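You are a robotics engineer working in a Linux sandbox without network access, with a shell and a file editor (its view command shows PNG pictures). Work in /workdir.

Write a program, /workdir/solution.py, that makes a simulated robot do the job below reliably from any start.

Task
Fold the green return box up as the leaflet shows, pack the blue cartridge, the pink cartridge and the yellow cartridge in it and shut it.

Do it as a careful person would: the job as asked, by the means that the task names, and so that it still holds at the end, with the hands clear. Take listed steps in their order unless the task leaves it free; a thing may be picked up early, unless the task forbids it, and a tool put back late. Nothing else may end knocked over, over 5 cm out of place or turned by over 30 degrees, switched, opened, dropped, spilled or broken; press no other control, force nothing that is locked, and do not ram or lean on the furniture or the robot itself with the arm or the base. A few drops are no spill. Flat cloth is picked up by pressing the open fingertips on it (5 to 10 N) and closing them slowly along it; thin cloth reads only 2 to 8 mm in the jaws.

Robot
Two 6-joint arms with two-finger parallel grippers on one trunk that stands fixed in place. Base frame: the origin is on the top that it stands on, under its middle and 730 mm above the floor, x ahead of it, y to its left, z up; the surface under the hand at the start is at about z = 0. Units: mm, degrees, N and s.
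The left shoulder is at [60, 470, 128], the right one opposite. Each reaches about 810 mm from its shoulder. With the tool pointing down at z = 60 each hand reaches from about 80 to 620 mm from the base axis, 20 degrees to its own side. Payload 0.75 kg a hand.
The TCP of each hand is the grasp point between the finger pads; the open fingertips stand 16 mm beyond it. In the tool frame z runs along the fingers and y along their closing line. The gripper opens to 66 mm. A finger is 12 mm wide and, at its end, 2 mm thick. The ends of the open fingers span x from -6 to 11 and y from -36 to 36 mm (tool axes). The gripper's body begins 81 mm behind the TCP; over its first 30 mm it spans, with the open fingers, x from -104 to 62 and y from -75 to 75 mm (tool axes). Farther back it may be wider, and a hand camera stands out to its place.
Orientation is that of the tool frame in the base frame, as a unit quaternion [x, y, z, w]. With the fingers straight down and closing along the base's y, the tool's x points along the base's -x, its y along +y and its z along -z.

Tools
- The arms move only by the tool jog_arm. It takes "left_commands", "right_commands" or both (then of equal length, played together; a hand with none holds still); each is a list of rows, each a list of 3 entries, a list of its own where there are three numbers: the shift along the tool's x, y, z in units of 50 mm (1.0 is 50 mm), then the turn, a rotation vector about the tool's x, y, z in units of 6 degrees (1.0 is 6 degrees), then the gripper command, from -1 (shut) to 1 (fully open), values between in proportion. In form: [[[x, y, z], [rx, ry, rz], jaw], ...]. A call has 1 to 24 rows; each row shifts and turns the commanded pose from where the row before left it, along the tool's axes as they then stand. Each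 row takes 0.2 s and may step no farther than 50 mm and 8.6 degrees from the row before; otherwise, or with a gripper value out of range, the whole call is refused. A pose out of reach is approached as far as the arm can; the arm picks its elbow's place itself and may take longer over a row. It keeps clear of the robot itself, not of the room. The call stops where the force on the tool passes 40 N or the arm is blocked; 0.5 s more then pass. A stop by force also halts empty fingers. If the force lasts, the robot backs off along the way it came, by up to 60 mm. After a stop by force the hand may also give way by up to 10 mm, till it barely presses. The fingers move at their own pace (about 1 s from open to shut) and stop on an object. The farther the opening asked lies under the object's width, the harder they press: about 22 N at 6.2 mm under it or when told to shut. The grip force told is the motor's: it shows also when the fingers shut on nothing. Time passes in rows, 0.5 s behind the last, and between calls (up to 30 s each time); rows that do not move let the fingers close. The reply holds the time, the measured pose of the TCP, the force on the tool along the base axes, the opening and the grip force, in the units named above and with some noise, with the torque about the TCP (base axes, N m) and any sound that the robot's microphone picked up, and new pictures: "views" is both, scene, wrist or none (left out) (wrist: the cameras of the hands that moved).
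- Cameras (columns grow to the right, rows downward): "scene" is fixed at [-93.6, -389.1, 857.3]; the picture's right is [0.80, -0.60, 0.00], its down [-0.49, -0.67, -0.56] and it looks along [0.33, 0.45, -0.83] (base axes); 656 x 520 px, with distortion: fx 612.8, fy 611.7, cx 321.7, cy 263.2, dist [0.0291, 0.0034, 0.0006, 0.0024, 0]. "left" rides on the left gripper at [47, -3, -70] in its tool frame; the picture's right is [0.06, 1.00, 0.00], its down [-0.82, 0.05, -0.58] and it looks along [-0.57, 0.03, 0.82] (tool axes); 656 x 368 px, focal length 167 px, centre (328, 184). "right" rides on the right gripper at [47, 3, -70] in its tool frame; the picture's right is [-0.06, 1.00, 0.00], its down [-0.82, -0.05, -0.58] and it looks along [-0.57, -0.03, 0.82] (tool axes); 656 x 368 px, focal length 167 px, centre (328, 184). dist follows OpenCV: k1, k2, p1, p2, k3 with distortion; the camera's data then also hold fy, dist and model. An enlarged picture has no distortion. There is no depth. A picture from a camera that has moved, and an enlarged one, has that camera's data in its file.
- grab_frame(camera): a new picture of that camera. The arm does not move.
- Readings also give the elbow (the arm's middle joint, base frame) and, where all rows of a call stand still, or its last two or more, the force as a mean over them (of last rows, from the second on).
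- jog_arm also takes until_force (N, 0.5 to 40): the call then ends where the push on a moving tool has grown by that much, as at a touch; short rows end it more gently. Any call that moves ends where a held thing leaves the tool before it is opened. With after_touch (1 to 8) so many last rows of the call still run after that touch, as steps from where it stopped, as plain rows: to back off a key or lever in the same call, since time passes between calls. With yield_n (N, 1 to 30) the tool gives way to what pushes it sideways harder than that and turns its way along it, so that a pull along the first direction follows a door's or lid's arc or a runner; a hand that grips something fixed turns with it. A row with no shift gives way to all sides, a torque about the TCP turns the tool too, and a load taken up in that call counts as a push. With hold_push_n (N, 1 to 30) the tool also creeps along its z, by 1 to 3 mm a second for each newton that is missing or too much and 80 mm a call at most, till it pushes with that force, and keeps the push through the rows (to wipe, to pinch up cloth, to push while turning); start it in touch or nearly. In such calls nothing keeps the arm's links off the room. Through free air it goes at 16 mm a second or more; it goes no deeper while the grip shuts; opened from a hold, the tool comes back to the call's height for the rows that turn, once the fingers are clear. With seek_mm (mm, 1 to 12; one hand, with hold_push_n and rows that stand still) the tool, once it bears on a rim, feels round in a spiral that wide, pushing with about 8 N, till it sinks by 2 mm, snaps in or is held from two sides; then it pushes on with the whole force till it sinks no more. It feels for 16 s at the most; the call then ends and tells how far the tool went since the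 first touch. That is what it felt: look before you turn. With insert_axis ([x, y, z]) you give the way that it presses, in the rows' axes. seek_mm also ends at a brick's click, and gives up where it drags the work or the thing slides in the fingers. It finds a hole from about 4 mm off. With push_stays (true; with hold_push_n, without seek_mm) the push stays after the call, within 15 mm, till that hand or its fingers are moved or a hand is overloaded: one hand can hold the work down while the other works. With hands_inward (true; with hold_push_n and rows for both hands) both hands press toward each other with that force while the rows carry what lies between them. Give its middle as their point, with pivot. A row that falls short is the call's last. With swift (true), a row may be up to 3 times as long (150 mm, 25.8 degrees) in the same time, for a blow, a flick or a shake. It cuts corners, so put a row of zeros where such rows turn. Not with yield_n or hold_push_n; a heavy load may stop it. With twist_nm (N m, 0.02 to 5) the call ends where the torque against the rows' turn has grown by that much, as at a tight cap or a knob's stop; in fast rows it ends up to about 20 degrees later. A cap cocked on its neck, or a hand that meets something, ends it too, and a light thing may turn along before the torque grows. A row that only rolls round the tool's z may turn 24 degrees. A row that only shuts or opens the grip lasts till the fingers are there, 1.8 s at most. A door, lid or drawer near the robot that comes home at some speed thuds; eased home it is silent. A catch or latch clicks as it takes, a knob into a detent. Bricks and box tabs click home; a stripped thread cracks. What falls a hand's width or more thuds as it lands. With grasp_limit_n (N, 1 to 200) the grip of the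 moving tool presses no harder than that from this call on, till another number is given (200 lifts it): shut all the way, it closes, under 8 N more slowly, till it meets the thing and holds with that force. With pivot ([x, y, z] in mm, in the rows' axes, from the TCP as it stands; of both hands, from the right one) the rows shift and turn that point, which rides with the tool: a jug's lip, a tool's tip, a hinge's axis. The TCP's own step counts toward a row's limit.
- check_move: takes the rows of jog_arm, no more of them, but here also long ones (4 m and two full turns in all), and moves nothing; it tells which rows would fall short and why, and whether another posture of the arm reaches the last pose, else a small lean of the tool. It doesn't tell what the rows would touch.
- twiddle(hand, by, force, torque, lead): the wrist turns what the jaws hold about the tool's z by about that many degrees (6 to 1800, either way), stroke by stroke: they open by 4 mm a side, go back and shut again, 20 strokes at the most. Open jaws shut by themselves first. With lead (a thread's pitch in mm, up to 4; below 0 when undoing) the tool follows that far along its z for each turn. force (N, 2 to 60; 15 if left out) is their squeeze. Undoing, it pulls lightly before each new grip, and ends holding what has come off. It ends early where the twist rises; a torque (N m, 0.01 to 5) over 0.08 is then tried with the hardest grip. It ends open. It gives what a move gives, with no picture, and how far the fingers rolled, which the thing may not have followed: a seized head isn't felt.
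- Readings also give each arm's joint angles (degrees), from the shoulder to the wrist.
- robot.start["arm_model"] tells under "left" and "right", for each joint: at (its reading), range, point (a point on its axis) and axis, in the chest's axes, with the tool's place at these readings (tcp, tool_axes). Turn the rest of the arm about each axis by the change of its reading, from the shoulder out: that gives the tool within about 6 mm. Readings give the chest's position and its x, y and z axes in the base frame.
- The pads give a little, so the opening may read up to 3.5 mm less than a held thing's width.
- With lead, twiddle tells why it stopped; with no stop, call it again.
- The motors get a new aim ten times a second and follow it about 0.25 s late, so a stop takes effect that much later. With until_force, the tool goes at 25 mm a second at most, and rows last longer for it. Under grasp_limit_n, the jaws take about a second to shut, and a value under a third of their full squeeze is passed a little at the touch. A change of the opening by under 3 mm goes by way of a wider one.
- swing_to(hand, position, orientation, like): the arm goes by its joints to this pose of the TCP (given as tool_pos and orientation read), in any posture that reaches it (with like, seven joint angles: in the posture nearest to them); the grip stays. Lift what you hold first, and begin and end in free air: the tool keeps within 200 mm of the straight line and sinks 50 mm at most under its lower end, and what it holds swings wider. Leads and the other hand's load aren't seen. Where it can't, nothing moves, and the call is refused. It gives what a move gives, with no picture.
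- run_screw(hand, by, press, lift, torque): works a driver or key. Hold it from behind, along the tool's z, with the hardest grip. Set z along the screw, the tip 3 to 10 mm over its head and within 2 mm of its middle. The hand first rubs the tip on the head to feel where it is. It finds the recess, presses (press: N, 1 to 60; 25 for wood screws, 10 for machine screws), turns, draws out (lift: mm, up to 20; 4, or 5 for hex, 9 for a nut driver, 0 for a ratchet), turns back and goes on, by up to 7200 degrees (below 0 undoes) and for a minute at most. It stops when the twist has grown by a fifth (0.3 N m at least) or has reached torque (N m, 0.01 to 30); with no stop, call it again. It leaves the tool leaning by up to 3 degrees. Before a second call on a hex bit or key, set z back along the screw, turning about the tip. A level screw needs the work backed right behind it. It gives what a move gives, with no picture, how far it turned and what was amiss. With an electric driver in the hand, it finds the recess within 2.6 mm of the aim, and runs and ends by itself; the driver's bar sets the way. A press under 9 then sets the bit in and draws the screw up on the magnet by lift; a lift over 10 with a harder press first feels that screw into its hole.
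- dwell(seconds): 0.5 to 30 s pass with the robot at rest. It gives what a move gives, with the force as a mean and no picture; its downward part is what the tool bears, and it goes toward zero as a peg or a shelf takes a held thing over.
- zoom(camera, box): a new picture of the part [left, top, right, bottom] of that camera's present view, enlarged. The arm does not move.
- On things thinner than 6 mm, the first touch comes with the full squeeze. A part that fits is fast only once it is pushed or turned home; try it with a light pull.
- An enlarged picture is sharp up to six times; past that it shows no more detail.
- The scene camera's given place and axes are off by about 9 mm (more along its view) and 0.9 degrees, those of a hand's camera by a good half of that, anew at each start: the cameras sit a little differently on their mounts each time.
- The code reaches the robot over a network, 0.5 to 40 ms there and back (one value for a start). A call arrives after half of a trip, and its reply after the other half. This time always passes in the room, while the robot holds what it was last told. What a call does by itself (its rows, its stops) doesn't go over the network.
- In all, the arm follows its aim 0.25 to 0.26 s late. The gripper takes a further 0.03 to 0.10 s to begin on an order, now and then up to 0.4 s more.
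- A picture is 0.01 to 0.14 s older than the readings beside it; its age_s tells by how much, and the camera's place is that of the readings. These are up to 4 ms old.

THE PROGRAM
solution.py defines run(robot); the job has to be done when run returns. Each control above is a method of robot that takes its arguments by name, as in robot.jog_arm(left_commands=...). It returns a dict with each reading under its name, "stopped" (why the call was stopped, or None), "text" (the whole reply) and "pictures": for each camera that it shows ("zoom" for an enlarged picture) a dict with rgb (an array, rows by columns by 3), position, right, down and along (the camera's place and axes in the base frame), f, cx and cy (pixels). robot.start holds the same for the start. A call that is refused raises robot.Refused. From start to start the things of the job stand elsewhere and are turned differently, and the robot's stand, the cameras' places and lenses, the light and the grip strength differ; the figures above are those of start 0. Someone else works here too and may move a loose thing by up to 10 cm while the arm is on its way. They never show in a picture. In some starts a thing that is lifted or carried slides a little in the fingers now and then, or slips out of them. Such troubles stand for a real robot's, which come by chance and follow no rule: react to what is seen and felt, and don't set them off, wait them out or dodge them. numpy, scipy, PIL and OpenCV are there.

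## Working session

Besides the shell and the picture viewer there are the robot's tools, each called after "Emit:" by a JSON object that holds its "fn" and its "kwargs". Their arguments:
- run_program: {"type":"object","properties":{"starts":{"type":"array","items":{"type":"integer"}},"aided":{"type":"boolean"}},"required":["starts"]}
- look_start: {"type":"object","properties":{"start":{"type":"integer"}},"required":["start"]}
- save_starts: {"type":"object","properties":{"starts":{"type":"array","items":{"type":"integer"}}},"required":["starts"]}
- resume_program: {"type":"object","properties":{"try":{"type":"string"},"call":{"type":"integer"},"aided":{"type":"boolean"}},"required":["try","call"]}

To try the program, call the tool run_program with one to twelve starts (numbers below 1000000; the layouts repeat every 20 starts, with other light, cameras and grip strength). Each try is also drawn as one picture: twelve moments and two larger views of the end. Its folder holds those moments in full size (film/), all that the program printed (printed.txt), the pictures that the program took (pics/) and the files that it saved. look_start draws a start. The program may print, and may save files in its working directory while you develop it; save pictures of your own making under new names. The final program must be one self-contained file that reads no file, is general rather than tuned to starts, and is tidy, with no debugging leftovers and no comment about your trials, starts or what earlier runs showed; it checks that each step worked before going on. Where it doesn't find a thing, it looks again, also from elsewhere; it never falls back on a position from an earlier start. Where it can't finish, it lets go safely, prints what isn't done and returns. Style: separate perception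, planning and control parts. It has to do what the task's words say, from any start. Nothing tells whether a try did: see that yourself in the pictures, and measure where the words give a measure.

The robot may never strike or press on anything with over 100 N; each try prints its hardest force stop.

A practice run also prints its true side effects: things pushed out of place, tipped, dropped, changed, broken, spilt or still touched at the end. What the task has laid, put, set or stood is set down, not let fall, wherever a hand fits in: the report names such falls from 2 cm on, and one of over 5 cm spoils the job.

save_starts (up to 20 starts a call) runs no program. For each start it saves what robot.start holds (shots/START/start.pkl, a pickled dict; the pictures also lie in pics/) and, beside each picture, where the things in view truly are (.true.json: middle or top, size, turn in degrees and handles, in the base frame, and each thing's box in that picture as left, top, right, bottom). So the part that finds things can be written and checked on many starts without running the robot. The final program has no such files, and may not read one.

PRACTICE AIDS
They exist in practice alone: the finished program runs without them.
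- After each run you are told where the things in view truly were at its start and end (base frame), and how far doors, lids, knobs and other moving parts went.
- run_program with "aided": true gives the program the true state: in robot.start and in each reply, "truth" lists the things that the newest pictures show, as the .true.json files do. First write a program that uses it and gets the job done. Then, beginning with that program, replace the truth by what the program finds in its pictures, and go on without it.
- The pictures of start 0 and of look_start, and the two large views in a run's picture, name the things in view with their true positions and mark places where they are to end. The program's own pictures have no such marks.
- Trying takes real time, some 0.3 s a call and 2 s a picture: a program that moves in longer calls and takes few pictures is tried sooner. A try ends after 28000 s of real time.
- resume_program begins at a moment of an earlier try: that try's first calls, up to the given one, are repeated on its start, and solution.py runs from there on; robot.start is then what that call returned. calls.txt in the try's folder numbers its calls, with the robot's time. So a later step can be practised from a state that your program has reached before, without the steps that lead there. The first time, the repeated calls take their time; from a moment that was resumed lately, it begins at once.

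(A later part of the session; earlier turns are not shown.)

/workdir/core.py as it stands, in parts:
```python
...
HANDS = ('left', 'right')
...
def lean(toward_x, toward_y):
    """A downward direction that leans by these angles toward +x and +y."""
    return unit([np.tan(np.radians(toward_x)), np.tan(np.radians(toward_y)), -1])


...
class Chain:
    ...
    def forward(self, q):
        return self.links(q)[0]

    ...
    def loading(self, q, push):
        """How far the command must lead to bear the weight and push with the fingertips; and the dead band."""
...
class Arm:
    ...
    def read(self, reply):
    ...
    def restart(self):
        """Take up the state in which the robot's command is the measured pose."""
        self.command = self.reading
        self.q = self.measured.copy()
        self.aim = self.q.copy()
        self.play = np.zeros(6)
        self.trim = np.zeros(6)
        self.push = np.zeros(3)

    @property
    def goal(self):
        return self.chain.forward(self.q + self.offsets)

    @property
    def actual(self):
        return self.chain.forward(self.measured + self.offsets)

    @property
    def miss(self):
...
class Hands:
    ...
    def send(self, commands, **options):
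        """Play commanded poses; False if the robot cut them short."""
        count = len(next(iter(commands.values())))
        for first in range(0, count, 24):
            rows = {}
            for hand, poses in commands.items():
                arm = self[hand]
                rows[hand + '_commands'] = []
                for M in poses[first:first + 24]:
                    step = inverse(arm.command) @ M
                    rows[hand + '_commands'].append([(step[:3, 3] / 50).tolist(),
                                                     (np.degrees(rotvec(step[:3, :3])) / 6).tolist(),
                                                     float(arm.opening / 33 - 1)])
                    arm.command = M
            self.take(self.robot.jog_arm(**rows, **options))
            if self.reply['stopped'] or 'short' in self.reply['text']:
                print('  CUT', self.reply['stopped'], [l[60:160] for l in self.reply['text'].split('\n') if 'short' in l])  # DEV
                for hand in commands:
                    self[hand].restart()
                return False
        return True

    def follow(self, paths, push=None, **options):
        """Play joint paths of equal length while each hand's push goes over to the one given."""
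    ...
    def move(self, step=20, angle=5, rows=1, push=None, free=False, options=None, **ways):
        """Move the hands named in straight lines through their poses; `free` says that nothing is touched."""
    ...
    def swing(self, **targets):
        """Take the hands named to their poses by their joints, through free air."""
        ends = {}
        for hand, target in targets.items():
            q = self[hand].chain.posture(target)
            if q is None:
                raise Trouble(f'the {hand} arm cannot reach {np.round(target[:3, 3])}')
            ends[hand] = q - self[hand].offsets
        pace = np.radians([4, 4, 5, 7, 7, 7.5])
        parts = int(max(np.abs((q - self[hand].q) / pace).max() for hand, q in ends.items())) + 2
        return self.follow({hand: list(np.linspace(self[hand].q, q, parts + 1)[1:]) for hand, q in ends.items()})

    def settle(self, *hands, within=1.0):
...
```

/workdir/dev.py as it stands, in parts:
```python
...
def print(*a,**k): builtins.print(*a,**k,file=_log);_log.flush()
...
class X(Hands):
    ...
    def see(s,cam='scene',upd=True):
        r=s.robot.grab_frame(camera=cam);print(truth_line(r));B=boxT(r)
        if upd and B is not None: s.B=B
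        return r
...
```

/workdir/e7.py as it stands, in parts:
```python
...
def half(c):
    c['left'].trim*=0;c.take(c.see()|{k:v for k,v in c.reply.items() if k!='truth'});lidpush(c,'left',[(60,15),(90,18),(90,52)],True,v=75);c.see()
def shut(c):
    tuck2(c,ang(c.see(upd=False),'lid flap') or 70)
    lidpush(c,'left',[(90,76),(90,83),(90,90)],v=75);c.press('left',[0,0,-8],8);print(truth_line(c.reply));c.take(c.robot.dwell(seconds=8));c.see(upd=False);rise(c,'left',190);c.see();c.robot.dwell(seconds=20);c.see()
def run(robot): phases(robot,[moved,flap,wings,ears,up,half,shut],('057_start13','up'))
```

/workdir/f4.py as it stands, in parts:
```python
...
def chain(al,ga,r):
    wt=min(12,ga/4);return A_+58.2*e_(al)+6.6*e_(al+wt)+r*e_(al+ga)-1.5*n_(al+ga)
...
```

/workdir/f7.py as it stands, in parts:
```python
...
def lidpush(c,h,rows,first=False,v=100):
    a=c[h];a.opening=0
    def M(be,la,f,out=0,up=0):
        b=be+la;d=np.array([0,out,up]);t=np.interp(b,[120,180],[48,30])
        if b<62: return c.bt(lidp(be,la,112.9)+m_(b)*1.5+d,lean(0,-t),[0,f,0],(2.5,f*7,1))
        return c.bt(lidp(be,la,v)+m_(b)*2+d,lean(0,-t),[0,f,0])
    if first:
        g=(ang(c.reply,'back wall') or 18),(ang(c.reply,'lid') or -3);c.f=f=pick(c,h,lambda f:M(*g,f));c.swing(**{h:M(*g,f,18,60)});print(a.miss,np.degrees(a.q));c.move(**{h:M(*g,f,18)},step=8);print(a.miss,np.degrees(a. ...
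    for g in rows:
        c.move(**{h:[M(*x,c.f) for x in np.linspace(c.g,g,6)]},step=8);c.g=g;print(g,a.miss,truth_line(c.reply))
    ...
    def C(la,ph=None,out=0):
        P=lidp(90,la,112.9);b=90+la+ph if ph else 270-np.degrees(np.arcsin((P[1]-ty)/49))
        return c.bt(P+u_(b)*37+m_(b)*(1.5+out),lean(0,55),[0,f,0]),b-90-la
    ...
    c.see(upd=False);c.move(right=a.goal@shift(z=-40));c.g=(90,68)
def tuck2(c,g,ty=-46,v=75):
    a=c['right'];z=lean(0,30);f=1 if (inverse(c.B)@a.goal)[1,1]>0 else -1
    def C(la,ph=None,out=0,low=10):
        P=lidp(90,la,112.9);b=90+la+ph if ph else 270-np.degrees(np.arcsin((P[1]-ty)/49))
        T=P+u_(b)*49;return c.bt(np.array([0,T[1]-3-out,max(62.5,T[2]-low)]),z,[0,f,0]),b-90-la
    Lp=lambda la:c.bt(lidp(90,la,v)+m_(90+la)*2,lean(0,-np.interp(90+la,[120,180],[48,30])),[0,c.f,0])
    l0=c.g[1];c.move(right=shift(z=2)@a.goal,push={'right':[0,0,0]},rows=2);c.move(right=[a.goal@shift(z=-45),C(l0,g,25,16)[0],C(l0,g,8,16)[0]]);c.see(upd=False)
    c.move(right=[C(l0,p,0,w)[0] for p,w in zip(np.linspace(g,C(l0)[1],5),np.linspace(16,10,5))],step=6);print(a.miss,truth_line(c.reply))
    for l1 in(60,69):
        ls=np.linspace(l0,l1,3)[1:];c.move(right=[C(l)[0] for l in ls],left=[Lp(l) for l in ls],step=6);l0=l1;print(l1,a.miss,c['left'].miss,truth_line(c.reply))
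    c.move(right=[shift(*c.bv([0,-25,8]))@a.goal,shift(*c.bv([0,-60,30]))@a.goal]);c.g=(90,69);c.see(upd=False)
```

```bash
cd /workdir && python - <<'EOF'
import pickle,glob,numpy as np
np.set_printoptions(precision=1,suppress=True,linewidth=200)
for f in sorted(glob.glob('runs/0[345]*/*.ck')):
    if f<'runs/039': continue
    n,s=pickle.load(open(f,'rb'))
    o=f'{f[5:8]} {f.split("/")[-1][:-3]:7s} {n}'
    for h in('left','right'):
        a=s['a'][h];o+=f"  {np.degrees(a['trim'])} miss{np.degrees(a['q']-a['measured'])}"
    print(o)
EOF
```

```text
039 creased 203  [ 0.2  2.1  1.   0.7 -0.3 -0.5] miss[-0.5  0.4 -0.2  1.9  0.3 -1.6]  [-0.   1.   0.2 -0.2 -0.1  0. ] miss[ 0.2 -0.3  0.6 -0.4 -0.   0.6]
039 ears    161  [ 0.5  1.4  0.5 -0.  -0.1  0.3] miss[ 0.7  0.6  0.6 -1.6  0.2  1.2]  [0. 0. 0. 0. 0. 0.] miss[-0.1  1.2  0.1  0.   0.3 -0.5]
039 iw      179  [ 0.5  1.4  0.5 -0.  -0.1  0.3] miss[ 0.9  0.8  1.  -1.5  0.1  1.1]  [-0.   0.8  0.4 -0.1 -0.3  0.1] miss[-0.1 -0.2  0.3  0.2  0.  -0.1]
039 pried   55  [ 0.   0.5  0.7  1.  -0.2 -0.7] miss[-0.  -0.   0.  -0.3  0.3  0.6]  [0. 0. 0. 0. 0. 0.] miss[-0.3  1.6 -0.6  0.3  0.4 -0.6]
039 raised  215  [ 0.2  2.1  1.   0.7 -0.3 -0.5] miss[-0.5  0.4 -0.1  1.9  0.3 -1.6]  [ 0.3  0.8  0.2 -0.6  0.1  0.5] miss[-0.   0.1 -0.2  0.5 -0.6 -0.4]
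039 sides   97  [-0.2  0.5  0.5  1.2 -0.3 -0.7] miss[-0.2  0.5 -0.5 -0.1  0.3 -0.2]  [ 0.2  0.6  0.4  1.1  0.4 -0.9] miss[ 0.4  0.   0.1  1.   0.1 -1.2]
040 braked  207  [ 0.2  2.1  1.1  1.1 -0.3 -1. ] miss[-0.4  0.4 -0.2  1.3  0.2 -1. ]  [-0.1  0.7  0.1  0.  -0.3 -0.3] miss[ 0.5  0.   0.3 -0.4  0.1  0.9]
040 held    186  [ 0.2  2.1  1.1  1.1 -0.3 -1. ] miss[-0.3  0.4 -0.3  1.6  0.2 -1.1]  [-0.   0.8  0.4 -0.1 -0.3  0.1] miss[ 0.2  0.  -0.2 -0.2  0.3  0.3]
041 cupped  238  [ 0.1  2.1  1.4  1.1 -0.3 -1. ] miss[-0.2 -0.1  0.1 -1.5 -0.3  0.6]  [ 0.1  0.7  0.4 -1.2 -0.1  1.2] miss[-0.3  0.2  0.6  1.6 -0.4 -1.4]
041 raised  219  [ 0.2  2.1  1.1  1.1 -0.3 -1. ] miss[-0.3  0.4 -0.2  1.3  0.1 -0.8]  [ 0.2  0.6  0.2 -1.7  0.   1.7] miss[ 0.2  0.6 -0.5  1.3 -1.  -1.2]
042 cupped  233  [ 0.1  2.2  1.3  1.1 -0.4 -1. ] miss[ 0.5 -0.6  0.4 -1.9 -0.8  2. ]  [-0.1  0.8  0.3 -0.2 -0.4 -0.1] miss[-0.   0.3  0.2  0.1  0.4 -0.3]
042 raised  216  [ 0.2  2.1  1.1  1.1 -0.3 -1. ] miss[-0.3  0.4 -0.2  1.3  0.1 -0.8]  [-0.1  0.6  0.2 -0.2 -0.5  0. ] miss[ 0.4  0.7 -0.5 -0.2  0.5  0.3]
043 cupped  226  [ 0.1  2.2  1.3  1.1 -0.4 -1. ] miss[ 0.3 -0.7  0.5 -1.8 -0.7  1.8]  [-0.1  0.6  0.2 -0.2 -0.5  0. ] miss[-0.   0.4  0.6  0.4  0.4 -0.6]
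043 sq      244  [ 0.1  2.2  1.3  1.1 -0.4 -1. ] miss[ 0.5 -0.6  0.2 -2.  -0.6  1.9]  [ 0.3  1.3  0.7 -0.  -0.4 -0.2] miss[-0.5 -0.6 -0.4  0.1  0.4 -0.2]
044 top     262  [ 0.1  2.2  1.3  1.1 -0.4 -1. ] miss[ 0.6 -0.5  0.2 -1.8 -0.7  1.7]  [ 0.1  1.   0.2 -0.3 -0.2  0.1] miss[ 0.2 -0.1  0.5 -0.1  0.  -0.3]
045 flap    317  [ 0.3  2.4  1.3 -0.9 -0.6  1. ] miss[ 0.9 -0.1 -0.3  0.2  0.8  0.2]  [-0.1  1.2  0.3 -0.5  0.1  0.3] miss[-0.2 -0.5  0.2 -0.  -0.2  0.1]
045 moved   278  [ 0.1  2.2  1.3  1.1 -0.4 -1. ] miss[ 0.6 -0.4  0.2 -1.8 -0.6  1.6]  [ 0.1  1.6 -0.1 -0.6  0.3  0.6] miss[ 0.3 -0.7 -0.4 -0.  -0.   0.3]
046 flap    318  [ 0.4  1.8  1.1 -0.1 -0.7  0.2] miss[ 0.3 -1.7 -1.4  0.3  1.3  0.4]  [-0.1  2.1  0.7 -0.4  0.4 -0.1] miss[ 2.7  1.5 -1.7 -4.   1.3  3. ]
047 wings   426  [-0.3  0.9  0.2  0.3 -1.4 -0.1] miss[ 0.3 -0.6  0.9 -0.1  1.5 -0.2]  [ 0.3  3.5  1.6 -0.8  0.5 -0.1] miss[ 1.6  0.3 -2.8 -3.2  1.3  2.6]
048 up      448  [ 0.4  0.9  0.1  0.3 -0.   0.2] miss[-0.5 -0.1 -0.4  0.   0.6 -0.3]  [-0.8  2.4  0.8 -5.5 -1.7  3.3] miss[-0.   0.2 -0.2 -0.   0.2  0. ]
049 shut    480  [ 0.2  0.6  0.3  0.3 -0.3  0. ] miss[-0.3  0.4 -0.2 -0.1  0.   0.2]  [-0.8  2.5  1.  -4.5 -1.6  2.5] miss[-0.1 -0.1 -1.  -2.7 -0.   2.4]
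049 up      454  [ 0.4  0.5  0.4  0.3 -0.3 -0. ] miss[-0.5 -0.2  0.4 -0.  -0.2 -0.1]  [-0.8  2.5  1.  -4.5 -1.6  2.5] miss[-0.1 -0.  -0.2 -1.2  0.1  0.9]
050 ears    460  [-0.1  0.   0.6  0.4 -0.  -0. ] miss[ 0.1 -0.1  0.3  0.  -0.3 -0. ]  [-0.7  2.6  0.9 -4.2 -1.4  2.2] miss[-0.  -0.  -0.3 -1.4 -0.2  1. ]
050 shut    509  [-0.   0.5 -0.2 -0.1  0.3  0.1] miss[-0.   1.4 -0.5 -0.2  1.   0.3]  [-0.7  2.6  0.9 -4.2 -1.4  2.2] miss[ 1.6  1.5 -1.1 -3.  -1.2  2.3]
050 up      481  [ 0.1  0.1  0.8  0.4 -0.2 -0.1] miss[ 0.  -0.   0.2 -0.1 -0.   0.2]  [-0.7  2.6  0.9 -4.2 -1.4  2.2] miss[ 0.  -0.1 -0.3 -1.4 -0.2  1. ]
052 half    489  [ 0.1  0.2  0.8  0.3 -0.2 -0.3] miss[ 0.   0.3 -0.2  0.1  0.1  0.1]  [-0.7  2.6  0.9 -4.2 -1.4  2.2] miss[ 0.1  0.1 -0.5 -1.4 -0.1  1.2]
052 shut    511  [ 0.1  0.2  0.9  0.3 -0.2 -0.2] miss[ 0.   0.   0.4 -0.  -0.3  0.2]  [-0.7  2.6  0.9 -4.2 -1.4  2.2] miss[ 0.  -0.2 -0.4 -1.6 -0.1  1.5]
053 ears    461  [0.1 0.8 0.3 0.1 0.5 0. ] miss[-0.2  0.5 -0.6  0.2  0.4 -0.5]  [-0.2  1.  -0.1 -0.9 -0.5  0.2] miss[-0.1  0.1 -0.2 -0.8  0.3  0.5]
053 flap    319  [ 0.4  2.3  1.3 -0.8 -0.4  1.1] miss[ 0.2 -0.   0.2  0.2  0.2 -0.4]  [-0.1  1.5 -0.1 -0.3  0.3  0.1] miss[ 1.  -0.2 -0.1 -1.  -0.6  0.5]
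053 half    488  [ 0.1  1.2  0.  -0.7 -0.1  0.3] miss[ 0.2  0.  -0.1  0.5  0.1  0.3]  [-0.2  1.  -0.1 -0.9 -0.5  0.2] miss[-0.1  0.1 -0.2 -0.8  0.3  0.4]
053 shut    508  [ 0.1  1.7 -0.9 -0.4  0.6  0.5] miss[ 0.   1.2 -2.6  0.8  1.8  0.5]  [-0.2  1.  -0.1 -0.9 -0.5  0.2] miss[-0.1  0.3  0.6  3.5  2.1 -3.2]
053 up      481  [-0.   1.1 -0.1 -0.   0.5  0. ] miss[ 0.3  0.  -0.   0.1  0.1 -0.2]  [-0.2  1.  -0.1 -0.9 -0.5  0.2] miss[-0.1  0.1 -0.2 -0.8  0.3  0.5]
053 wings   427  [ 0.5  2.5  0.9  2.9 -2.2 -1.1] miss[-1.4 -0.8  0.8 -1.7  2.9  0.1]  [ 0.3  1.1  0.2 -0.2  0.1 -0.3] miss[-0.2 -0.1 -0.4 -0.9  0.3  0.3]
054 ears    465  [ 0.2  0.7  0.3  0.3  0.2 -0.3] miss[-0.3  0.6 -0.7 -0.   0.5 -0.2]  [-0.4  0.7 -0.2 -1.2 -0.6  0.6] miss[ 0.1  0.3 -0.1  0.6  0.4 -0.9]
054 half    493  [ 0.3  0.6  0.2 -1.3 -0.1  1.3] miss[ 0.   0.3 -0.2  0.7  0.3 -0.5]  [-0.4  0.7 -0.2 -1.2 -0.6  0.6] miss[ 0.1  0.4  0.   0.8  0.5 -1.1]
054 shut    514  [ 0.2  0.8  0.1 -0.7  0.1  0.9] miss[-0.2  0.5 -0.2  1.6  0.4 -1.2]  [-0.4  0.7 -0.2 -1.2 -0.6  0.6] miss[ 1.3  1.4  0.8 -0.2  1.1  0.4]
054 up      486  [ 0.1  0.7  0.2 -1.2  0.2  1.2] miss[ 0.2 -0.  -0.1  1.   0.4 -1. ]  [-0.4  0.7 -0.2 -1.2 -0.6  0.6] miss[ 0.1  0.4 -0.   0.8  0.5 -1.1]
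055 ears    467  [-0.1  1.7  2.3  1.4 -0.9 -0.4] miss[-0.2  0.2 -0.3 -0.1  0.3 -0.1]  [-0.3  0.9 -0.2 -1.  -0.3  0.4] miss[-0.   0.3 -0.2 -0.1  0.3 -0.3]
055 half    496  [0. 0. 0. 0. 0. 0.] miss[ 0.5  0.2 -0.   0.   0.1  0.6]  [-0.3  0.9 -0.2 -1.  -0.3  0.4] miss[-0.   0.3 -0.2 -0.5  0.1  0. ]
055 shut    517  [ 0.1  0.1 -0.1  0.2  0.   0.1] miss[ 0.2  0.3 -0.2  0.5  0.1  0.2]  [-0.3  0.9 -0.2 -1.  -0.3  0.4] miss[ 0.4  1.6  0.7 -0.7  0.3  0.3]
055 up      489  [-0.   2.4  1.4 -0.5 -0.3  0.3] miss[ 0.4  0.3 -0.2  1.  -0.  -0.1]  [-0.3  0.9 -0.2 -1.  -0.3  0.4] miss[ 0.   0.3 -0.2 -0.   0.2 -0.2]
057 half    493  [ 0.2  0.6  0.4 -0.2 -0.4  0.4] miss[-0.1  1.7  1.2  1.3  0.  -0.7]  [-0.3  0.9 -0.2 -1.  -0.3  0.4] miss[ 0.   0.2 -0.2 -0.1  0.3 -0.3]
057 shut    520  [ 0.1  1.4  0.5  0.2 -0.3  0.4] miss[-0.3  2.1  0.4  1.1  0.5 -0. ]  [-0.3  0.9 -0.2 -1.  -0.3  0.4] miss[ 0.1  0.1 -0.   0.   0.8  0.2]
057 up      486  [-0.1  2.3  1.5 -0.3 -0.4  0.3] miss[ 0.2  0.3 -0.1  0.9 -0.1  0.1]  [-0.3  0.9 -0.2 -1.  -0.3  0.4] miss[ 0.1  0.2 -0.2 -0.1  0.3 -0.3]
058 half    493  [-0.  0.  0. -0. -0.  0.] miss[ 0.3  2.2  1.4  0.3 -0.   1. ]  [-0.3  0.9 -0.2 -1.  -0.3  0.4] miss[ 0.   0.2 -0.2 -0.1  0.3 -0.3]
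058 shut    520  [-0.   0.7  0.7  0.2 -0.3  0.1] miss[-0.1  2.1  2.1  0.6 -0.8  0.2]  [-0.3  0.9 -0.2 -1.  -0.3  0.4] miss[-0.   0.2 -0.1  0.1  0.9 -0.2]
```

```bash
cd /workdir; python - <<'EOF'
s=open('core.py').read()
s=s.replace("""                for hand in commands:
                    self[hand].restart()""","""                for hand in HANDS if self.reply['stopped'] else commands:
                    self[hand].restart()""")
s=s.replace("""        return self.follow({hand: list(np.linspace(self[hand].q, q, parts + 1)[1:]) for hand, q in ends.items()})
""","""        done = self.follow({hand: list(np.linspace(self[hand].q, q, parts + 1)[1:]) for hand, q in ends.items()})
        for hand in ends:
            arm = self[hand]
            if done and (np.linalg.norm(arm.miss) > 6 or np.abs(arm.trim).max() > np.radians(1.2)):
                print('  ANCHOR', hand, arm.miss, np.degrees(arm.trim))  # DEV
                arm.anchor()
                self.follow({hand: [arm.q] * 2})
        return done
""")
s=s.replace("""    @property
    def goal(self):""","""    def anchor(self):
        \"\"\"Work out afresh, from where the arm has come to rest in free air, which command the robot holds.\"\"\"
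        lead, band = self.chain.loading(self.measured, np.zeros(3))
        self.command = self.chain.forward(self.measured + lead + self.play * band)
        self.trim = np.zeros(6)

    @property
    def goal(self):""")
open('core.py','w').write(s)
s=open('e7.py').read()
s=s.replace("c['left'].trim*=0;c.take","c.take")
open('e7.py','w').write(s)
EOF
./mk f1.py f2.py f3.py f4.py f5.py f6.py f7.py e7.py
```

```text
(no output)
```

Emit:
{"fn": "resume_program", "kwargs": {"try": "057_start13", "call": 486, "aided": true}}

```text
start 13: the program ran to its end; ended at 878 s after 28 calls; force stops 0; side effects: none; picture: runs/059_start13/film.png
truly, at the start (base frame, mm): green return box middle [295.0, 174.0, 2.0], turned -7.0 degrees; blue cartridge middle [189.0, -112.0, 8.0], turned 153.0 degrees; green return box inside top [295.0, 176.0, 3.0], turned -7.0 degrees; pink cartridge middle [448.0, -62.0, 8.0], turned 85.0 degrees; yellow cartridge middle [424.0, -152.0, 8.0], turned 16.0 degrees; green return box right side middle [404.0, 160.0, 2.0], turned to -0.0 degrees (shut 90.0, open 0.0); green return box right front ear middle [393.0, 73.0, 2.0], turned to -0.0 degrees (shut 90.0, open 0.0); green return box right back ear middle [415.0, 247.0, 2.0], turned to 0.0 degrees (shut 90.0, open 0.0); green return box front wall middle [283.0, 84.0, 2.0], turned to -0.0 degrees (shut 90.0, open 0.0); green return box back wall middle [306.0, 264.0, 2.0], turned to -0.0 degrees (shut 90.0, open 0.0); green return box wall top middle [279.0, 52.0, 2.0], turned to -0.0 degrees (shut 90.0, open 0.0); green return box inner wall middle [275.0, 20.0, 2.0], turned to -0.0 degrees (shut 90.0, open 0.0); green return box right lid wing middle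 [414.0, 340.0, 2.0], turned to 0.0 degrees (shut 90.0, open 0.0); green return box lid middle [316.0, 349.0, 2.0], turned to -0.0 degrees (shut 90.0, open 0.0); leaflet middle [598.0, 319.0, 133.0], turned -88.0 degrees; green return box left side middle [185.0, 187.0, 2.0], turned to -0.0 degrees (shut 90.0, open 0.0)
truly, at the end (base frame, mm): green return box middle [210.0, -69.0, 2.0], turned 0.0 degrees; blue cartridge middle [154.0, -188.0, 8.0], turned 174.0 degrees; green return box inside top [210.0, -67.0, 3.0], turned 0.0 degrees; pink cartridge middle [448.0, -62.0, 8.0], turned 85.0 degrees; yellow cartridge middle [424.0, -152.0, 8.0], turned 16.0 degrees; green return box wall top middle [209.0, -128.0, 60.0], turned to 89.3 degrees (shut 90.0, open 0.0); green return box front wall middle [209.0, -131.0, 31.0], turned to 89.5 degrees (shut 90.0, open 0.0); green return box inner wall middle [209.0, -124.0, 31.0], turned to 90.0 degrees (shut 90.0, open 0.0); green return box right front ear middle [262.0, -128.0, 31.0], turned to 89.6 degrees (shut 90.0, open 0.0); green return box right side middle [292.0, -70.0, 31.0], turned to 89.2 degrees (shut 90.0, open 0.0); green return box left side middle [128.0, -68.0, 31.0], turned to 89.2 degrees (shut 90.0, open 0.0); green return box right back ear middle [263.0, -13.0, 31.0], turned to 94.0 degrees (shut 90.0, open 0.0); green return box left back ear middle [158.0, -11.0, 31.0], turned to 91.2 degrees (shut 90.0, open 0.0); green return box back wall middle [211.0, 21.0, 7.0], turned to 11.1 degrees (shut 90.0, open 0.0); green return box right lid wing middle [287.0, 105.0, 42.0], turned to 92.9 degrees (shut 90.0, open 0.0); green return box left lid wing middle [133.0, 106.0, 42.0], turned to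 85.9 degrees (shut 90.0, open 0.0)
truly, parts that move: green return box right side turns from 90 (shut) to 0 (open) degrees: -0 at the start, -0 to 89.2 on the way, 89.2 at the end; green return box right front ear turns from 90 (shut) to 0 (open) degrees: -0 at the start, -0 to 89.6 on the way, 89.6 at the end; green return box right back ear turns from 90 (shut) to 0 (open) degrees: 0 at the start, 0 to 94 on the way, 94 at the end; green return box front wall turns from 90 (shut) to 0 (open) degrees: -0 at the start, -0 to 89.5 on the way, 89.5 at the end; green return box back wall turns from 90 (shut) to 0 (open) degrees: -0 at the start, -0 to 19.8 on the way, 11.1 at the end; green return box wall top turns from 90 (shut) to 0 (open) degrees: -0 at the start, -0 to 89.3 on the way, 89.3 at the end; green return box inner wall turns from 90 (shut) to 0 (open) degrees: -0 at the start, -0 to 90 on the way, 90 at the end; green return box right lid wing turns from 90 (shut) to 0 (open) degrees: 0 at the start, 0 to 92.9 on the way, 92.9 at the end
```

```bash
cd /workdir && sed 's/ \(LS\|RS\|LBE\|RBE\|LFE\|RFE\|FW\|IW\|WT\)=[0-9]*//g; s/\.0\b//g; s/  */ /g' $(./last)/log.txt
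```

```text
 box[210, -69, 2] yaw0 tilt0 BW=20 LF=63 RLW=93
 ANCHOR left [ 0.7 -0.4 2.6] [-0.1 2.3 1.5 -0.3 -0.4 0.3]
[-0.9 -1.8 1.2] [ 44.5 -15.7 142.7 68.7 35. -8.8]
[-1.6 -1.7 -0.5] [ 44.5 -4.6 147.6 93. 32. -37.7]
(60, 15) [-3.7 -2.5 0.6] box[210, -69, 2] yaw0 tilt0 BW=11 L=-2 LLW=86 RLW=93
(90, 18) [-4.7 -1.4 -0.1] box[210, -69, 2] yaw0 tilt0 BW=11 L=-2 RLW=93
(90, 52) [-6.4 -1.9 0.1] box[210, -69, 2] yaw0 tilt0 BW=11 L=-2 RLW=93
 box[210, -69, 2] yaw0 tilt0 BW=11 L=-2 RLW=93
CK half 494 t 830.4
 box[210, -69, 2] yaw0 tilt0 BW=11 L=-2 RLW=93
 box[210, -69, 2] yaw0 tilt0 BW=11 L=-2 RLW=93
[-4.2 -2.3 -3.5] box[210, -69, 2] yaw0 tilt0 BW=11 L=-2 RLW=93
60 [-3. -2.6 -4.3] [-3.9 -2.5 0.2] box[210, -69, 2] yaw0 tilt0 BW=11 L=-2 RLW=93
69 [-2.9 -2.4 -4. ] [-4.3 -2.6 -1.1] box[210, -69, 2] yaw0 tilt0 BW=11 L=-2 RLW=93
 box[210, -69, 2] yaw0 tilt0 BW=11 L=-2 RLW=93
(90, 76) [-4.7 -1.7 -0.7] box[210, -69, 2] yaw0 tilt0 BW=11 L=-2 RLW=93
(90, 83) [-4.7 -1.1 -0.1] box[210, -69, 2] yaw0 tilt0 BW=11 L=-2 RLW=93
(90, 90) [-4.4 -0.9 -0.7] box[210, -69, 2] yaw0 tilt0 BW=11 L=-2 RLW=93
 box[210, -69, 2] yaw0 tilt0 BW=11 L=-2 RLW=93
 box[210, -69, 2] yaw0 tilt0 BW=11 L=-2 RLW=93
 box[210, -69, 2] yaw0 tilt0 BW=11 LLW=86 RLW=93
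 box[210, -69, 2] yaw0 tilt0 BW=11 LLW=86 RLW=93
CK shut 514 t 857.9
```

```bash
cd /workdir && sed -i 's/M(\*g,f,18,60)/M(*g,f,36,60)/; s/c.move(\*\*{h:M(\*g,f,18)},step=8)/c.move(**{h:M(*g,f,34,-4)},step=8)/' f7.py && sed -i "s/\[(60,15),(90,18),(90,52)\]/[(25,2),(40,8),(60,15),(90,18),(90,52)]/" e7.py && ./mk f1.py f2.py f3.py f4.py f5.py f6.py f7.py e7.py
```

```text
(no output)
```

Emit:
{"fn": "resume_program", "kwargs": {"try": "057_start13", "call": 486, "aided": true}}

```text
start 13: the program ran to its end; ended at 884 s after 32 calls; force stops 0; side effects: none; picture: runs/060_start13/film.png
truly, at the start (base frame, mm): green return box middle [295.0, 174.0, 2.0], turned -7.0 degrees; blue cartridge middle [189.0, -112.0, 8.0], turned 153.0 degrees; green return box inside top [295.0, 176.0, 3.0], turned -7.0 degrees; pink cartridge middle [448.0, -62.0, 8.0], turned 85.0 degrees; yellow cartridge middle [424.0, -152.0, 8.0], turned 16.0 degrees; green return box right side middle [404.0, 160.0, 2.0], turned to -0.0 degrees (shut 90.0, open 0.0); green return box right front ear middle [393.0, 73.0, 2.0], turned to -0.0 degrees (shut 90.0, open 0.0); green return box right back ear middle [415.0, 247.0, 2.0], turned to 0.0 degrees (shut 90.0, open 0.0); green return box front wall middle [283.0, 84.0, 2.0], turned to -0.0 degrees (shut 90.0, open 0.0); green return box back wall middle [306.0, 264.0, 2.0], turned to -0.0 degrees (shut 90.0, open 0.0); green return box wall top middle [279.0, 52.0, 2.0], turned to -0.0 degrees (shut 90.0, open 0.0); green return box inner wall middle [275.0, 20.0, 2.0], turned to -0.0 degrees (shut 90.0, open 0.0); green return box right lid wing middle [414.0, 340.0, 2.0], turned to 0.0 degrees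 (shut 90.0, open 0.0); green return box lid middle [316.0, 349.0, 2.0], turned to -0.0 degrees (shut 90.0, open 0.0); leaflet middle [598.0, 319.0, 133.0], turned -88.0 degrees; green return box left side middle [185.0, 187.0, 2.0], turned to -0.0 degrees (shut 90.0, open 0.0)
truly, at the end (base frame, mm): green return box middle [211.0, -123.0, 2.0], turned -6.0 degrees; blue cartridge middle [153.0, -201.0, 8.0], turned 178.0 degrees; green return box inside top [211.0, -122.0, 3.0], turned -6.0 degrees; pink cartridge middle [448.0, -62.0, 8.0], turned 85.0 degrees; yellow cartridge middle [424.0, -152.0, 8.0], turned 16.0 degrees; green return box lid flap middle [216.0, -72.0, 167.0], turned to 52.4 degrees (shut 90.0, open 0.0); green return box wall top middle [205.0, -182.0, 60.0], turned to 89.4 degrees (shut 90.0, open 0.0); green return box front wall middle [205.0, -185.0, 31.0], turned to 89.5 degrees (shut 90.0, open 0.0); green return box inner wall middle [205.0, -178.0, 31.0], turned to 89.9 degrees (shut 90.0, open 0.0); green return box right front ear middle [257.0, -187.0, 31.0], turned to 89.6 degrees (shut 90.0, open 0.0); green return box lid middle [219.0, -38.0, 102.0], turned to 51.3 degrees (shut 90.0, open 0.0); green return box right side middle [292.0, -131.0, 31.0], turned to 89.2 degrees (shut 90.0, open 0.0); green return box right lid wing middle [293.0, -66.0, 100.0], turned to 92.8 degrees (shut 90.0, open 0.0); green return box left side middle [129.0, -115.0, 31.0], turned to 89.2 degrees (shut 90.0, open 0.0); green return box left lid wing middle [140.0, -51.0, 100.0], turned to 88.1 degrees (shut 90.0, open 0.0); green return box right back ear middle [269.0, -71.0, 31.0], turned to 89.8 degrees (shut 90.0, open 0.0)
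truly, parts that move: green return box right side turns from 90 (shut) to 0 (open) degrees: -0 at the start, -0 to 89.2 on the way, 89.2 at the end; green return box right front ear turns from 90 (shut) to 0 (open) degrees: -0 at the start, -0 to 90.2 on the way, 89.6 at the end; green return box right back ear turns from 90 (shut) to 0 (open) degrees: 0 at the start, 0 to 94 on the way, 89.8 at the end; green return box front wall turns from 90 (shut) to 0 (open) degrees: -0 at the start, -0 to 90.5 on the way, 89.5 at the end; green return box back wall turns from 90 (shut) to 0 (open) degrees: -0 at the start, -0 to 90.5 on the way, 88.8 at the end; green return box wall top turns from 90 (shut) to 0 (open) degrees: -0 at the start, -0 to 89.6 on the way, 89.4 at the end; green return box inner wall turns from 90 (shut) to 0 (open) degrees: -0 at the start, -0 to 90 on the way, 89.9 at the end; green return box right lid wing turns from 90 (shut) to 0 (open) degrees: 0 at the start, 0 to 92.9 on the way, 92.8 at the end
```

```bash
cd /workdir && sed 's/ \(LS\|RS\|LBE\|RBE\|LFE\|RFE\|FW\|IW\|WT\)=[0-9]*//g; s/\.0\b//g; s/  */ /g' $(./last)/log.txt
```

```text
 box[210, -69, 2] yaw0 tilt0 BW=20 LF=63 RLW=93
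 ANCHOR left [ 1.4 -2. 1.5] [-0.1 2.3 1.5 -0.3 -0.4 0.3]
[-2.2 -3.1 2.1] [ 40.9 -18.2 144.9 67.7 37.8 -10.2]
[-0.8 0.6 0.7] [ 41.3 -5.5 150. 92.6 34. -40.3]
(25, 2) [-3.8 -0.5 1.3] box[211, -72, 2] yaw-1 tilt0 L=2 LF=66 LLW=86 RLW=93
(40, 8) [-2.8 0.4 0. ] box[211, -72, 2] yaw-2 tilt0 L=6 LF=66 LLW=86 RLW=93
(60, 15) [-4. 0.7 1.5] box[211, -72, 2] yaw-2 tilt0 BW=63 L=8 LF=66 LLW=86 RLW=93
(90, 18) [-5. -0.6 1.4] box[211, -71, 2] yaw-2 tilt0 BW=90 L=17 LF=66 LLW=86 RLW=93
(90, 52) [-4.1 -0.9 -0.2] box[211, -71, 2] yaw-2 tilt0 BW=90 L=51 LF=66 LLW=87 RLW=93
 box[211, -71, 2] yaw-2 tilt0 BW=90 L=51 LF=66 LLW=87 RLW=93
CK half 496 t 834.3
 box[211, -71, 2] yaw-2 tilt0 BW=90 L=51 LF=66 LLW=87 RLW=93
 box[211, -75, 2] yaw-1 tilt0 BW=90 L=49 LF=64 LLW=88 RLW=93
[-4.2 4.6 3.6] box[211, -76, 2] yaw-1 tilt0 BW=90 L=48 LF=101 LLW=88 RLW=93
60 [-4.5 0. 0. ] [-4.9 2.9 -8.6] box[213, -83, 2] yaw-2 tilt0 BW=90 L=51 LF=117 LLW=88 RLW=93
69 [-4.1 -0.3 0.2] [-5.2 3.5 -8.5] box[213, -83, 2] yaw-2 tilt0 BW=90 L=61 LF=122 LLW=88 RLW=93
 box[213, -83, 2] yaw-2 tilt0 BW=90 L=64 LF=71 LLW=88 RLW=93
(90, 76) [-4.5 2.2 -4.1] box[212, -83, 2] yaw-2 tilt0 BW=90 L=72 LF=71 LLW=88 RLW=93
(90, 83) [-4.2 2.4 -4.4] box[212, -83, 2] yaw-2 tilt0 BW=90 L=80 LF=62 LLW=88 RLW=93
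(90, 90) [-4.6 3.6 -8.8] box[213, -84, 2] yaw-2 tilt0 BW=90 L=84 LF=44 LLW=88 RLW=93
 box[212, -82, 2] yaw-2 tilt0 BW=89 L=87 LF=32 LLW=88 RLW=93
 box[212, -82, 2] yaw-2 tilt0 BW=89 L=86 LF=38 LLW=88 RLW=93
 box[211, -123, 2] yaw-6 tilt0 L=51 LF=52 LLW=88 RLW=93
 box[211, -123, 2] yaw-6 tilt0 L=51 LF=52 LLW=88 RLW=93
CK shut 518 t 863.9
```

```bash
cd /workdir && python - <<'EOF'
s=open('f7.py').read()
i=s.index('def tuck2')
t=s[i:].replace("lean(0,30);f=","lean(0,45);f=").replace("c.see(upd=False)\n    c.move(right=[C(l0,p,0,w)","c.see()\n    c.move(right=[C(l0,p,0,w)").replace("in(60,69):","in(60,69,77):").replace("for l in ls],step=6);l0=l1","for l in ls],step=6,push={'left':[0,0,-4]});l0=l1").replace("c.g=(90,69)","c.g=(90,77)").replace("T[1]-3-out,max(62.5,T[2]-low)","T[1]-2-out+0.35*(T[2]-max(62.5,T[2]-low))*(T[2]>62.5)-max(0,la-69)*.4,max(62.5,T[2]-low)")
open('f7.py','w').write(s[:i]+t)
s=open('e7.py').read()
s=s.replace("('057_start13','up')","('060_start13','half')").replace("[(90,76),(90,83),(90,90)]","[(90,83),(90,90)]")
open('e7.py','w').write(s)
EOF
./mk f1.py f2.py f3.py f4.py f5.py f6.py f7.py e7.py
```

```text
(no output)
```

Emit:
{"fn": "resume_program", "kwargs": {"try": "060_start13", "call": 496, "aided": true}}

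```text
start 13: the program crashed; ended at 834 s after 1 calls; force stops 0; side effects: ink box lid is still touched; ink box roll is still touched; picture: runs/061_start13/film.png
truly, at the start (base frame, mm): green return box middle [295.0, 174.0, 2.0], turned -7.0 degrees; blue cartridge middle [189.0, -112.0, 8.0], turned 153.0 degrees; green return box inside top [295.0, 176.0, 3.0], turned -7.0 degrees; pink cartridge middle [448.0, -62.0, 8.0], turned 85.0 degrees; yellow cartridge middle [424.0, -152.0, 8.0], turned 16.0 degrees; green return box right side middle [404.0, 160.0, 2.0], turned to -0.0 degrees (shut 90.0, open 0.0); green return box right front ear middle [393.0, 73.0, 2.0], turned to -0.0 degrees (shut 90.0, open 0.0); green return box right back ear middle [415.0, 247.0, 2.0], turned to 0.0 degrees (shut 90.0, open 0.0); green return box front wall middle [283.0, 84.0, 2.0], turned to -0.0 degrees (shut 90.0, open 0.0); green return box back wall middle [306.0, 264.0, 2.0], turned to -0.0 degrees (shut 90.0, open 0.0); green return box wall top middle [279.0, 52.0, 2.0], turned to -0.0 degrees (shut 90.0, open 0.0); green return box inner wall middle [275.0, 20.0, 2.0], turned to -0.0 degrees (shut 90.0, open 0.0); green return box right lid wing middle [414.0, 340.0, 2.0], turned to 0.0 degrees (shut 90.0, open 0.0); green return box lid middle [316.0, 349.0, 2.0], turned to -0.0 degrees (shut 90.0, open 0.0); leaflet middle [598.0, 319.0, 133.0], turned -88.0 degrees; green return box left side middle [185.0, 187.0, 2.0], turned to -0.0 degrees (shut 90.0, open 0.0)
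truly, at the end (base frame, mm): green return box middle [211.0, -71.0, 2.0], turned -2.0 degrees; blue cartridge middle [154.0, -188.0, 8.0], turned 174.0 degrees; green return box inside top [211.0, -70.0, 3.0], turned -2.0 degrees; pink cartridge middle [448.0, -62.0, 8.0], turned 85.0 degrees; yellow cartridge middle [424.0, -152.0, 8.0], turned 16.0 degrees; green return box wall top middle [210.0, -129.0, 60.0], turned to 89.6 degrees (shut 90.0, open 0.0); green return box lid middle [212.0, -55.0, 95.0], turned to 51.1 degrees (shut 90.0, open 0.0); green return box front wall middle [209.0, -133.0, 31.0], turned to 90.4 degrees (shut 90.0, open 0.0); green return box inner wall middle [210.0, -126.0, 31.0], turned to 89.7 degrees (shut 90.0, open 0.0); green return box lid flap middle [210.0, -121.0, 118.0], turned to 66.4 degrees (shut 90.0, open 0.0); green return box right front ear middle [262.0, -131.0, 31.0], turned to 90.1 degrees (shut 90.0, open 0.0); green return box right lid wing middle [287.0, -72.0, 80.0], turned to 92.9 degrees (shut 90.0, open 0.0); green return box left lid wing middle [133.0, -68.0, 80.0], turned to 87.4 degrees (shut 90.0, open 0.0); green return box back wall middle [213.0, -10.0, 31.0], turned to 90.5 degrees (shut 90.0, open 0.0); green return box right back ear middle [265.0, -17.0, 31.0], turned to 94.0 degrees (shut 90.0, open 0.0); green return box right side middle [293.0, -74.0, 31.0], turned to 89.2 degrees (shut 90.0, open 0.0)
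truly, parts that move: green return box right side turns from 90 (shut) to 0 (open) degrees: -0 at the start, -0 to 89.2 on the way, 89.2 at the end; green return box right front ear turns from 90 (shut) to 0 (open) degrees: -0 at the start, -0 to 90.2 on the way, 90.1 at the end; green return box right back ear turns from 90 (shut) to 0 (open) degrees: 0 at the start, 0 to 94 on the way, 94 at the end; green return box front wall turns from 90 (shut) to 0 (open) degrees: -0 at the start, -0 to 90.5 on the way, 90.4 at the end; green return box back wall turns from 90 (shut) to 0 (open) degrees: -0 at the start, -0 to 90.5 on the way, 90.5 at the end; green return box wall top turns from 90 (shut) to 0 (open) degrees: -0 at the start, -0 to 89.6 on the way, 89.6 at the end; green return box inner wall turns from 90 (shut) to 0 (open) degrees: -0 at the start, -0 to 90 on the way, 89.7 at the end; green return box right lid wing turns from 90 (shut) to 0 (open) degrees: 0 at the start, 0 to 92.9 on the way, 92.9 at the end
Traceback (most recent call last):
  File "solution.py", line 683, in run
    def run(robot): phases(robot,[moved,flap,wings,ears,up,half,shut],('060_start13','half'))
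                    ~~~~~~^^^^^^^^^^^^^^^^^^^^^^^^^^^^^^^^^^^^^^^^^^^^^^^^^^^^^^^^^^^^^^^^^^^
  File "solution.py", line 411, in phases
    try: f(c)
         ~^^^
  File "solution.py", line 681, in shut
    tuck2(c,ang(c.see(upd=False),'lid flap') or 70)
    ~~~~~^^^^^^^^^^^^^^^^^^^^^^^^^^^^^^^^^^^^^^^^^^
  File "solution.py", line 655, in tuck2
    l0=c.g[1];c.move(right=shift(z=2)@a.goal,push={'right':[0,0,0]},rows=2);c.move(right=[a.goal@shift(z=-45),C(l0,g,25,16)[0],C(l0,g,8,16)[0]]);c.see()
       ^^^
AttributeError: 'X' object has no attribute 'g'
```

```bash
cd /workdir && sed 's/ \(LS\|RS\|LBE\|RBE\|LFE\|RFE\|FW\|IW\|WT\)=[0-9]*//g; s/\.0\b//g; s/  */ /g' $(./last)/log.txt
```

```text
 box[211, -71, 2] yaw-2 tilt0 BW=90 L=51 LF=66 LLW=87 RLW=93
```

```bash
cd /workdir && sed -i "s/^def shut(c):/def shut(c):\n    c.g=(90,52);c.f=1 if (inverse(c.B)@c['left'].goal)[1,1]>0 else -1/" e7.py && ./mk f1.py f2.py f3.py f4.py f5.py f6.py f7.py e7.py
```

```text
(no output)
```

Emit:
{"fn": "resume_program", "kwargs": {"try": "060_start13", "call": 496, "aided": true}}

```text
start 13: the program ran to its end; ended at 882 s after 21 calls; force stops 0; side effects: none; picture: runs/062_start13/film.png
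truly, at the start (base frame, mm): green return box middle [295.0, 174.0, 2.0], turned -7.0 degrees; blue cartridge middle [189.0, -112.0, 8.0], turned 153.0 degrees; green return box inside top [295.0, 176.0, 3.0], turned -7.0 degrees; pink cartridge middle [448.0, -62.0, 8.0], turned 85.0 degrees; yellow cartridge middle [424.0, -152.0, 8.0], turned 16.0 degrees; green return box right side middle [404.0, 160.0, 2.0], turned to -0.0 degrees (shut 90.0, open 0.0); green return box right front ear middle [393.0, 73.0, 2.0], turned to -0.0 degrees (shut 90.0, open 0.0); green return box right back ear middle [415.0, 247.0, 2.0], turned to 0.0 degrees (shut 90.0, open 0.0); green return box front wall middle [283.0, 84.0, 2.0], turned to -0.0 degrees (shut 90.0, open 0.0); green return box back wall middle [306.0, 264.0, 2.0], turned to -0.0 degrees (shut 90.0, open 0.0); green return box wall top middle [279.0, 52.0, 2.0], turned to -0.0 degrees (shut 90.0, open 0.0); green return box inner wall middle [275.0, 20.0, 2.0], turned to -0.0 degrees (shut 90.0, open 0.0); green return box right lid wing middle [414.0, 340.0, 2.0], turned to 0.0 degrees (shut 90.0, open 0.0); green return box lid middle [316.0, 349.0, 2.0], turned to -0.0 degrees (shut 90.0, open 0.0); leaflet middle [598.0, 319.0, 133.0], turned -88.0 degrees; green return box left side middle [185.0, 187.0, 2.0], turned to -0.0 degrees (shut 90.0, open 0.0)
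truly, at the end (base frame, mm): blue cartridge middle [154.0, -188.0, 8.0], turned 174.0 degrees; pink cartridge middle [448.0, -62.0, 8.0], turned 85.0 degrees; yellow cartridge middle [424.0, -152.0, 8.0], turned 16.0 degrees; green return box wall top middle [209.0, -142.0, 60.0], turned to 89.5 degrees (shut 90.0, open 0.0); green return box front wall middle [209.0, -146.0, 31.0], turned to 89.5 degrees (shut 90.0, open 0.0); green return box lid flap middle [209.0, -134.0, 30.0], turned to 85.4 degrees (shut 90.0, open 0.0); green return box lid middle [212.0, -77.0, 57.0], turned to 94.4 degrees (shut 90.0, open 0.0); green return box right side middle [293.0, -87.0, 31.0], turned to 89.8 degrees (shut 90.0, open 0.0); green return box left lid wing middle [134.0, -76.0, 36.0], turned to 88.3 degrees (shut 90.0, open 0.0); green return box left side middle [130.0, -80.0, 31.0], turned to 89.8 degrees (shut 90.0, open 0.0); green return box back wall middle [214.0, -21.0, 31.0], turned to 88.1 degrees (shut 90.0, open 0.0)
truly, parts that move: green return box right side turns from 90 (shut) to 0 (open) degrees: -0 at the start, -0 to 89.8 on the way, 89.8 at the end; green return box right front ear turns from 90 (shut) to 0 (open) degrees: -0 at the start, -0 to -0 on the way, -0 at the end; green return box right back ear turns from 90 (shut) to 0 (open) degrees: 0 at the start, 0 to 94 on the way, 90.9 at the end; green return box front wall turns from 90 (shut) to 0 (open) degrees: -0 at the start, -0 to 90.4 on the way, 89.5 at the end; green return box back wall turns from 90 (shut) to 0 (open) degrees: -0 at the start, -0 to 90.5 on the way, 88.1 at the end; green return box wall top turns from 90 (shut) to 0 (open) degrees: -0 at the start, -0 to 89.6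 on the way, 89.5 at the end; green return box inner wall turns from 90 (shut) to 0 (open) degrees: -0 at the start, -0 to -0 on the way, -0 at the end; green return box right lid wing turns from 90 (shut) to 0 (open) degrees: 0 at the start, 0 to 0 on the way, 0 at the end
```

```bash
cd /workdir && sed 's/ \(LS\|RS\|LBE\|RBE\|LFE\|RFE\|FW\|IW\|WT\)=[0-9]*//g; s/\.0\b//g; s/  */ /g' $(./last)/log.txt
```

```text
 box[211, -71, 2] yaw-2 tilt0 BW=90 L=51 LF=66 LLW=87
 box[211, -74, 2] yaw-2 tilt0 BW=90 L=49 LF=66 LLW=88
[-3. 3.5 4.7] box[211, -76, 2] yaw-2 tilt0 BW=90 L=48 LF=92 LLW=88
60 [-3.3 0.6 2.2] [-5.1 2.1 -7.9] box[213, -85, 2] yaw-2 tilt0 BW=90 L=52 LF=111 LLW=88
69 [-2.5 1.7 4.5] [-5.7 3.6 -9.9] box[213, -88, 2] yaw-2 tilt0 BW=90 L=60 LF=119 LLW=88
77 [-2.2 -0.6 1.2] [-5.6 0.9 -2.8] box[213, -85, 2] yaw-2 tilt0 BW=89 L=75 LF=123 LLW=88
 box[213, -85, 2] yaw-2 tilt0 BW=88 L=79 LF=97 LLW=88
(90, 83) [-5.6 0.2 0.4] box[213, -85, 2] yaw-2 tilt0 BW=88 L=87 LF=92 LLW=88
(90, 90) [-5.5 0.6 -1. ] box[213, -85, 2] yaw-2 tilt0 BW=89 L=92 LF=88 LLW=88
 box[211, -84, 2] yaw-2 tilt0 BW=89 L=94 LF=86 LLW=88
 box[211, -84, 2] yaw-2 tilt0 BW=89 L=94 LF=86 LLW=88
 box[211, -84, 2] yaw-2 tilt0 BW=88 L=94 LF=85 LLW=88
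 box[211, -84, 2] yaw-2 tilt0 BW=88 L=94 LF=85 LLW=88
CK shut 517 t 861.2
```

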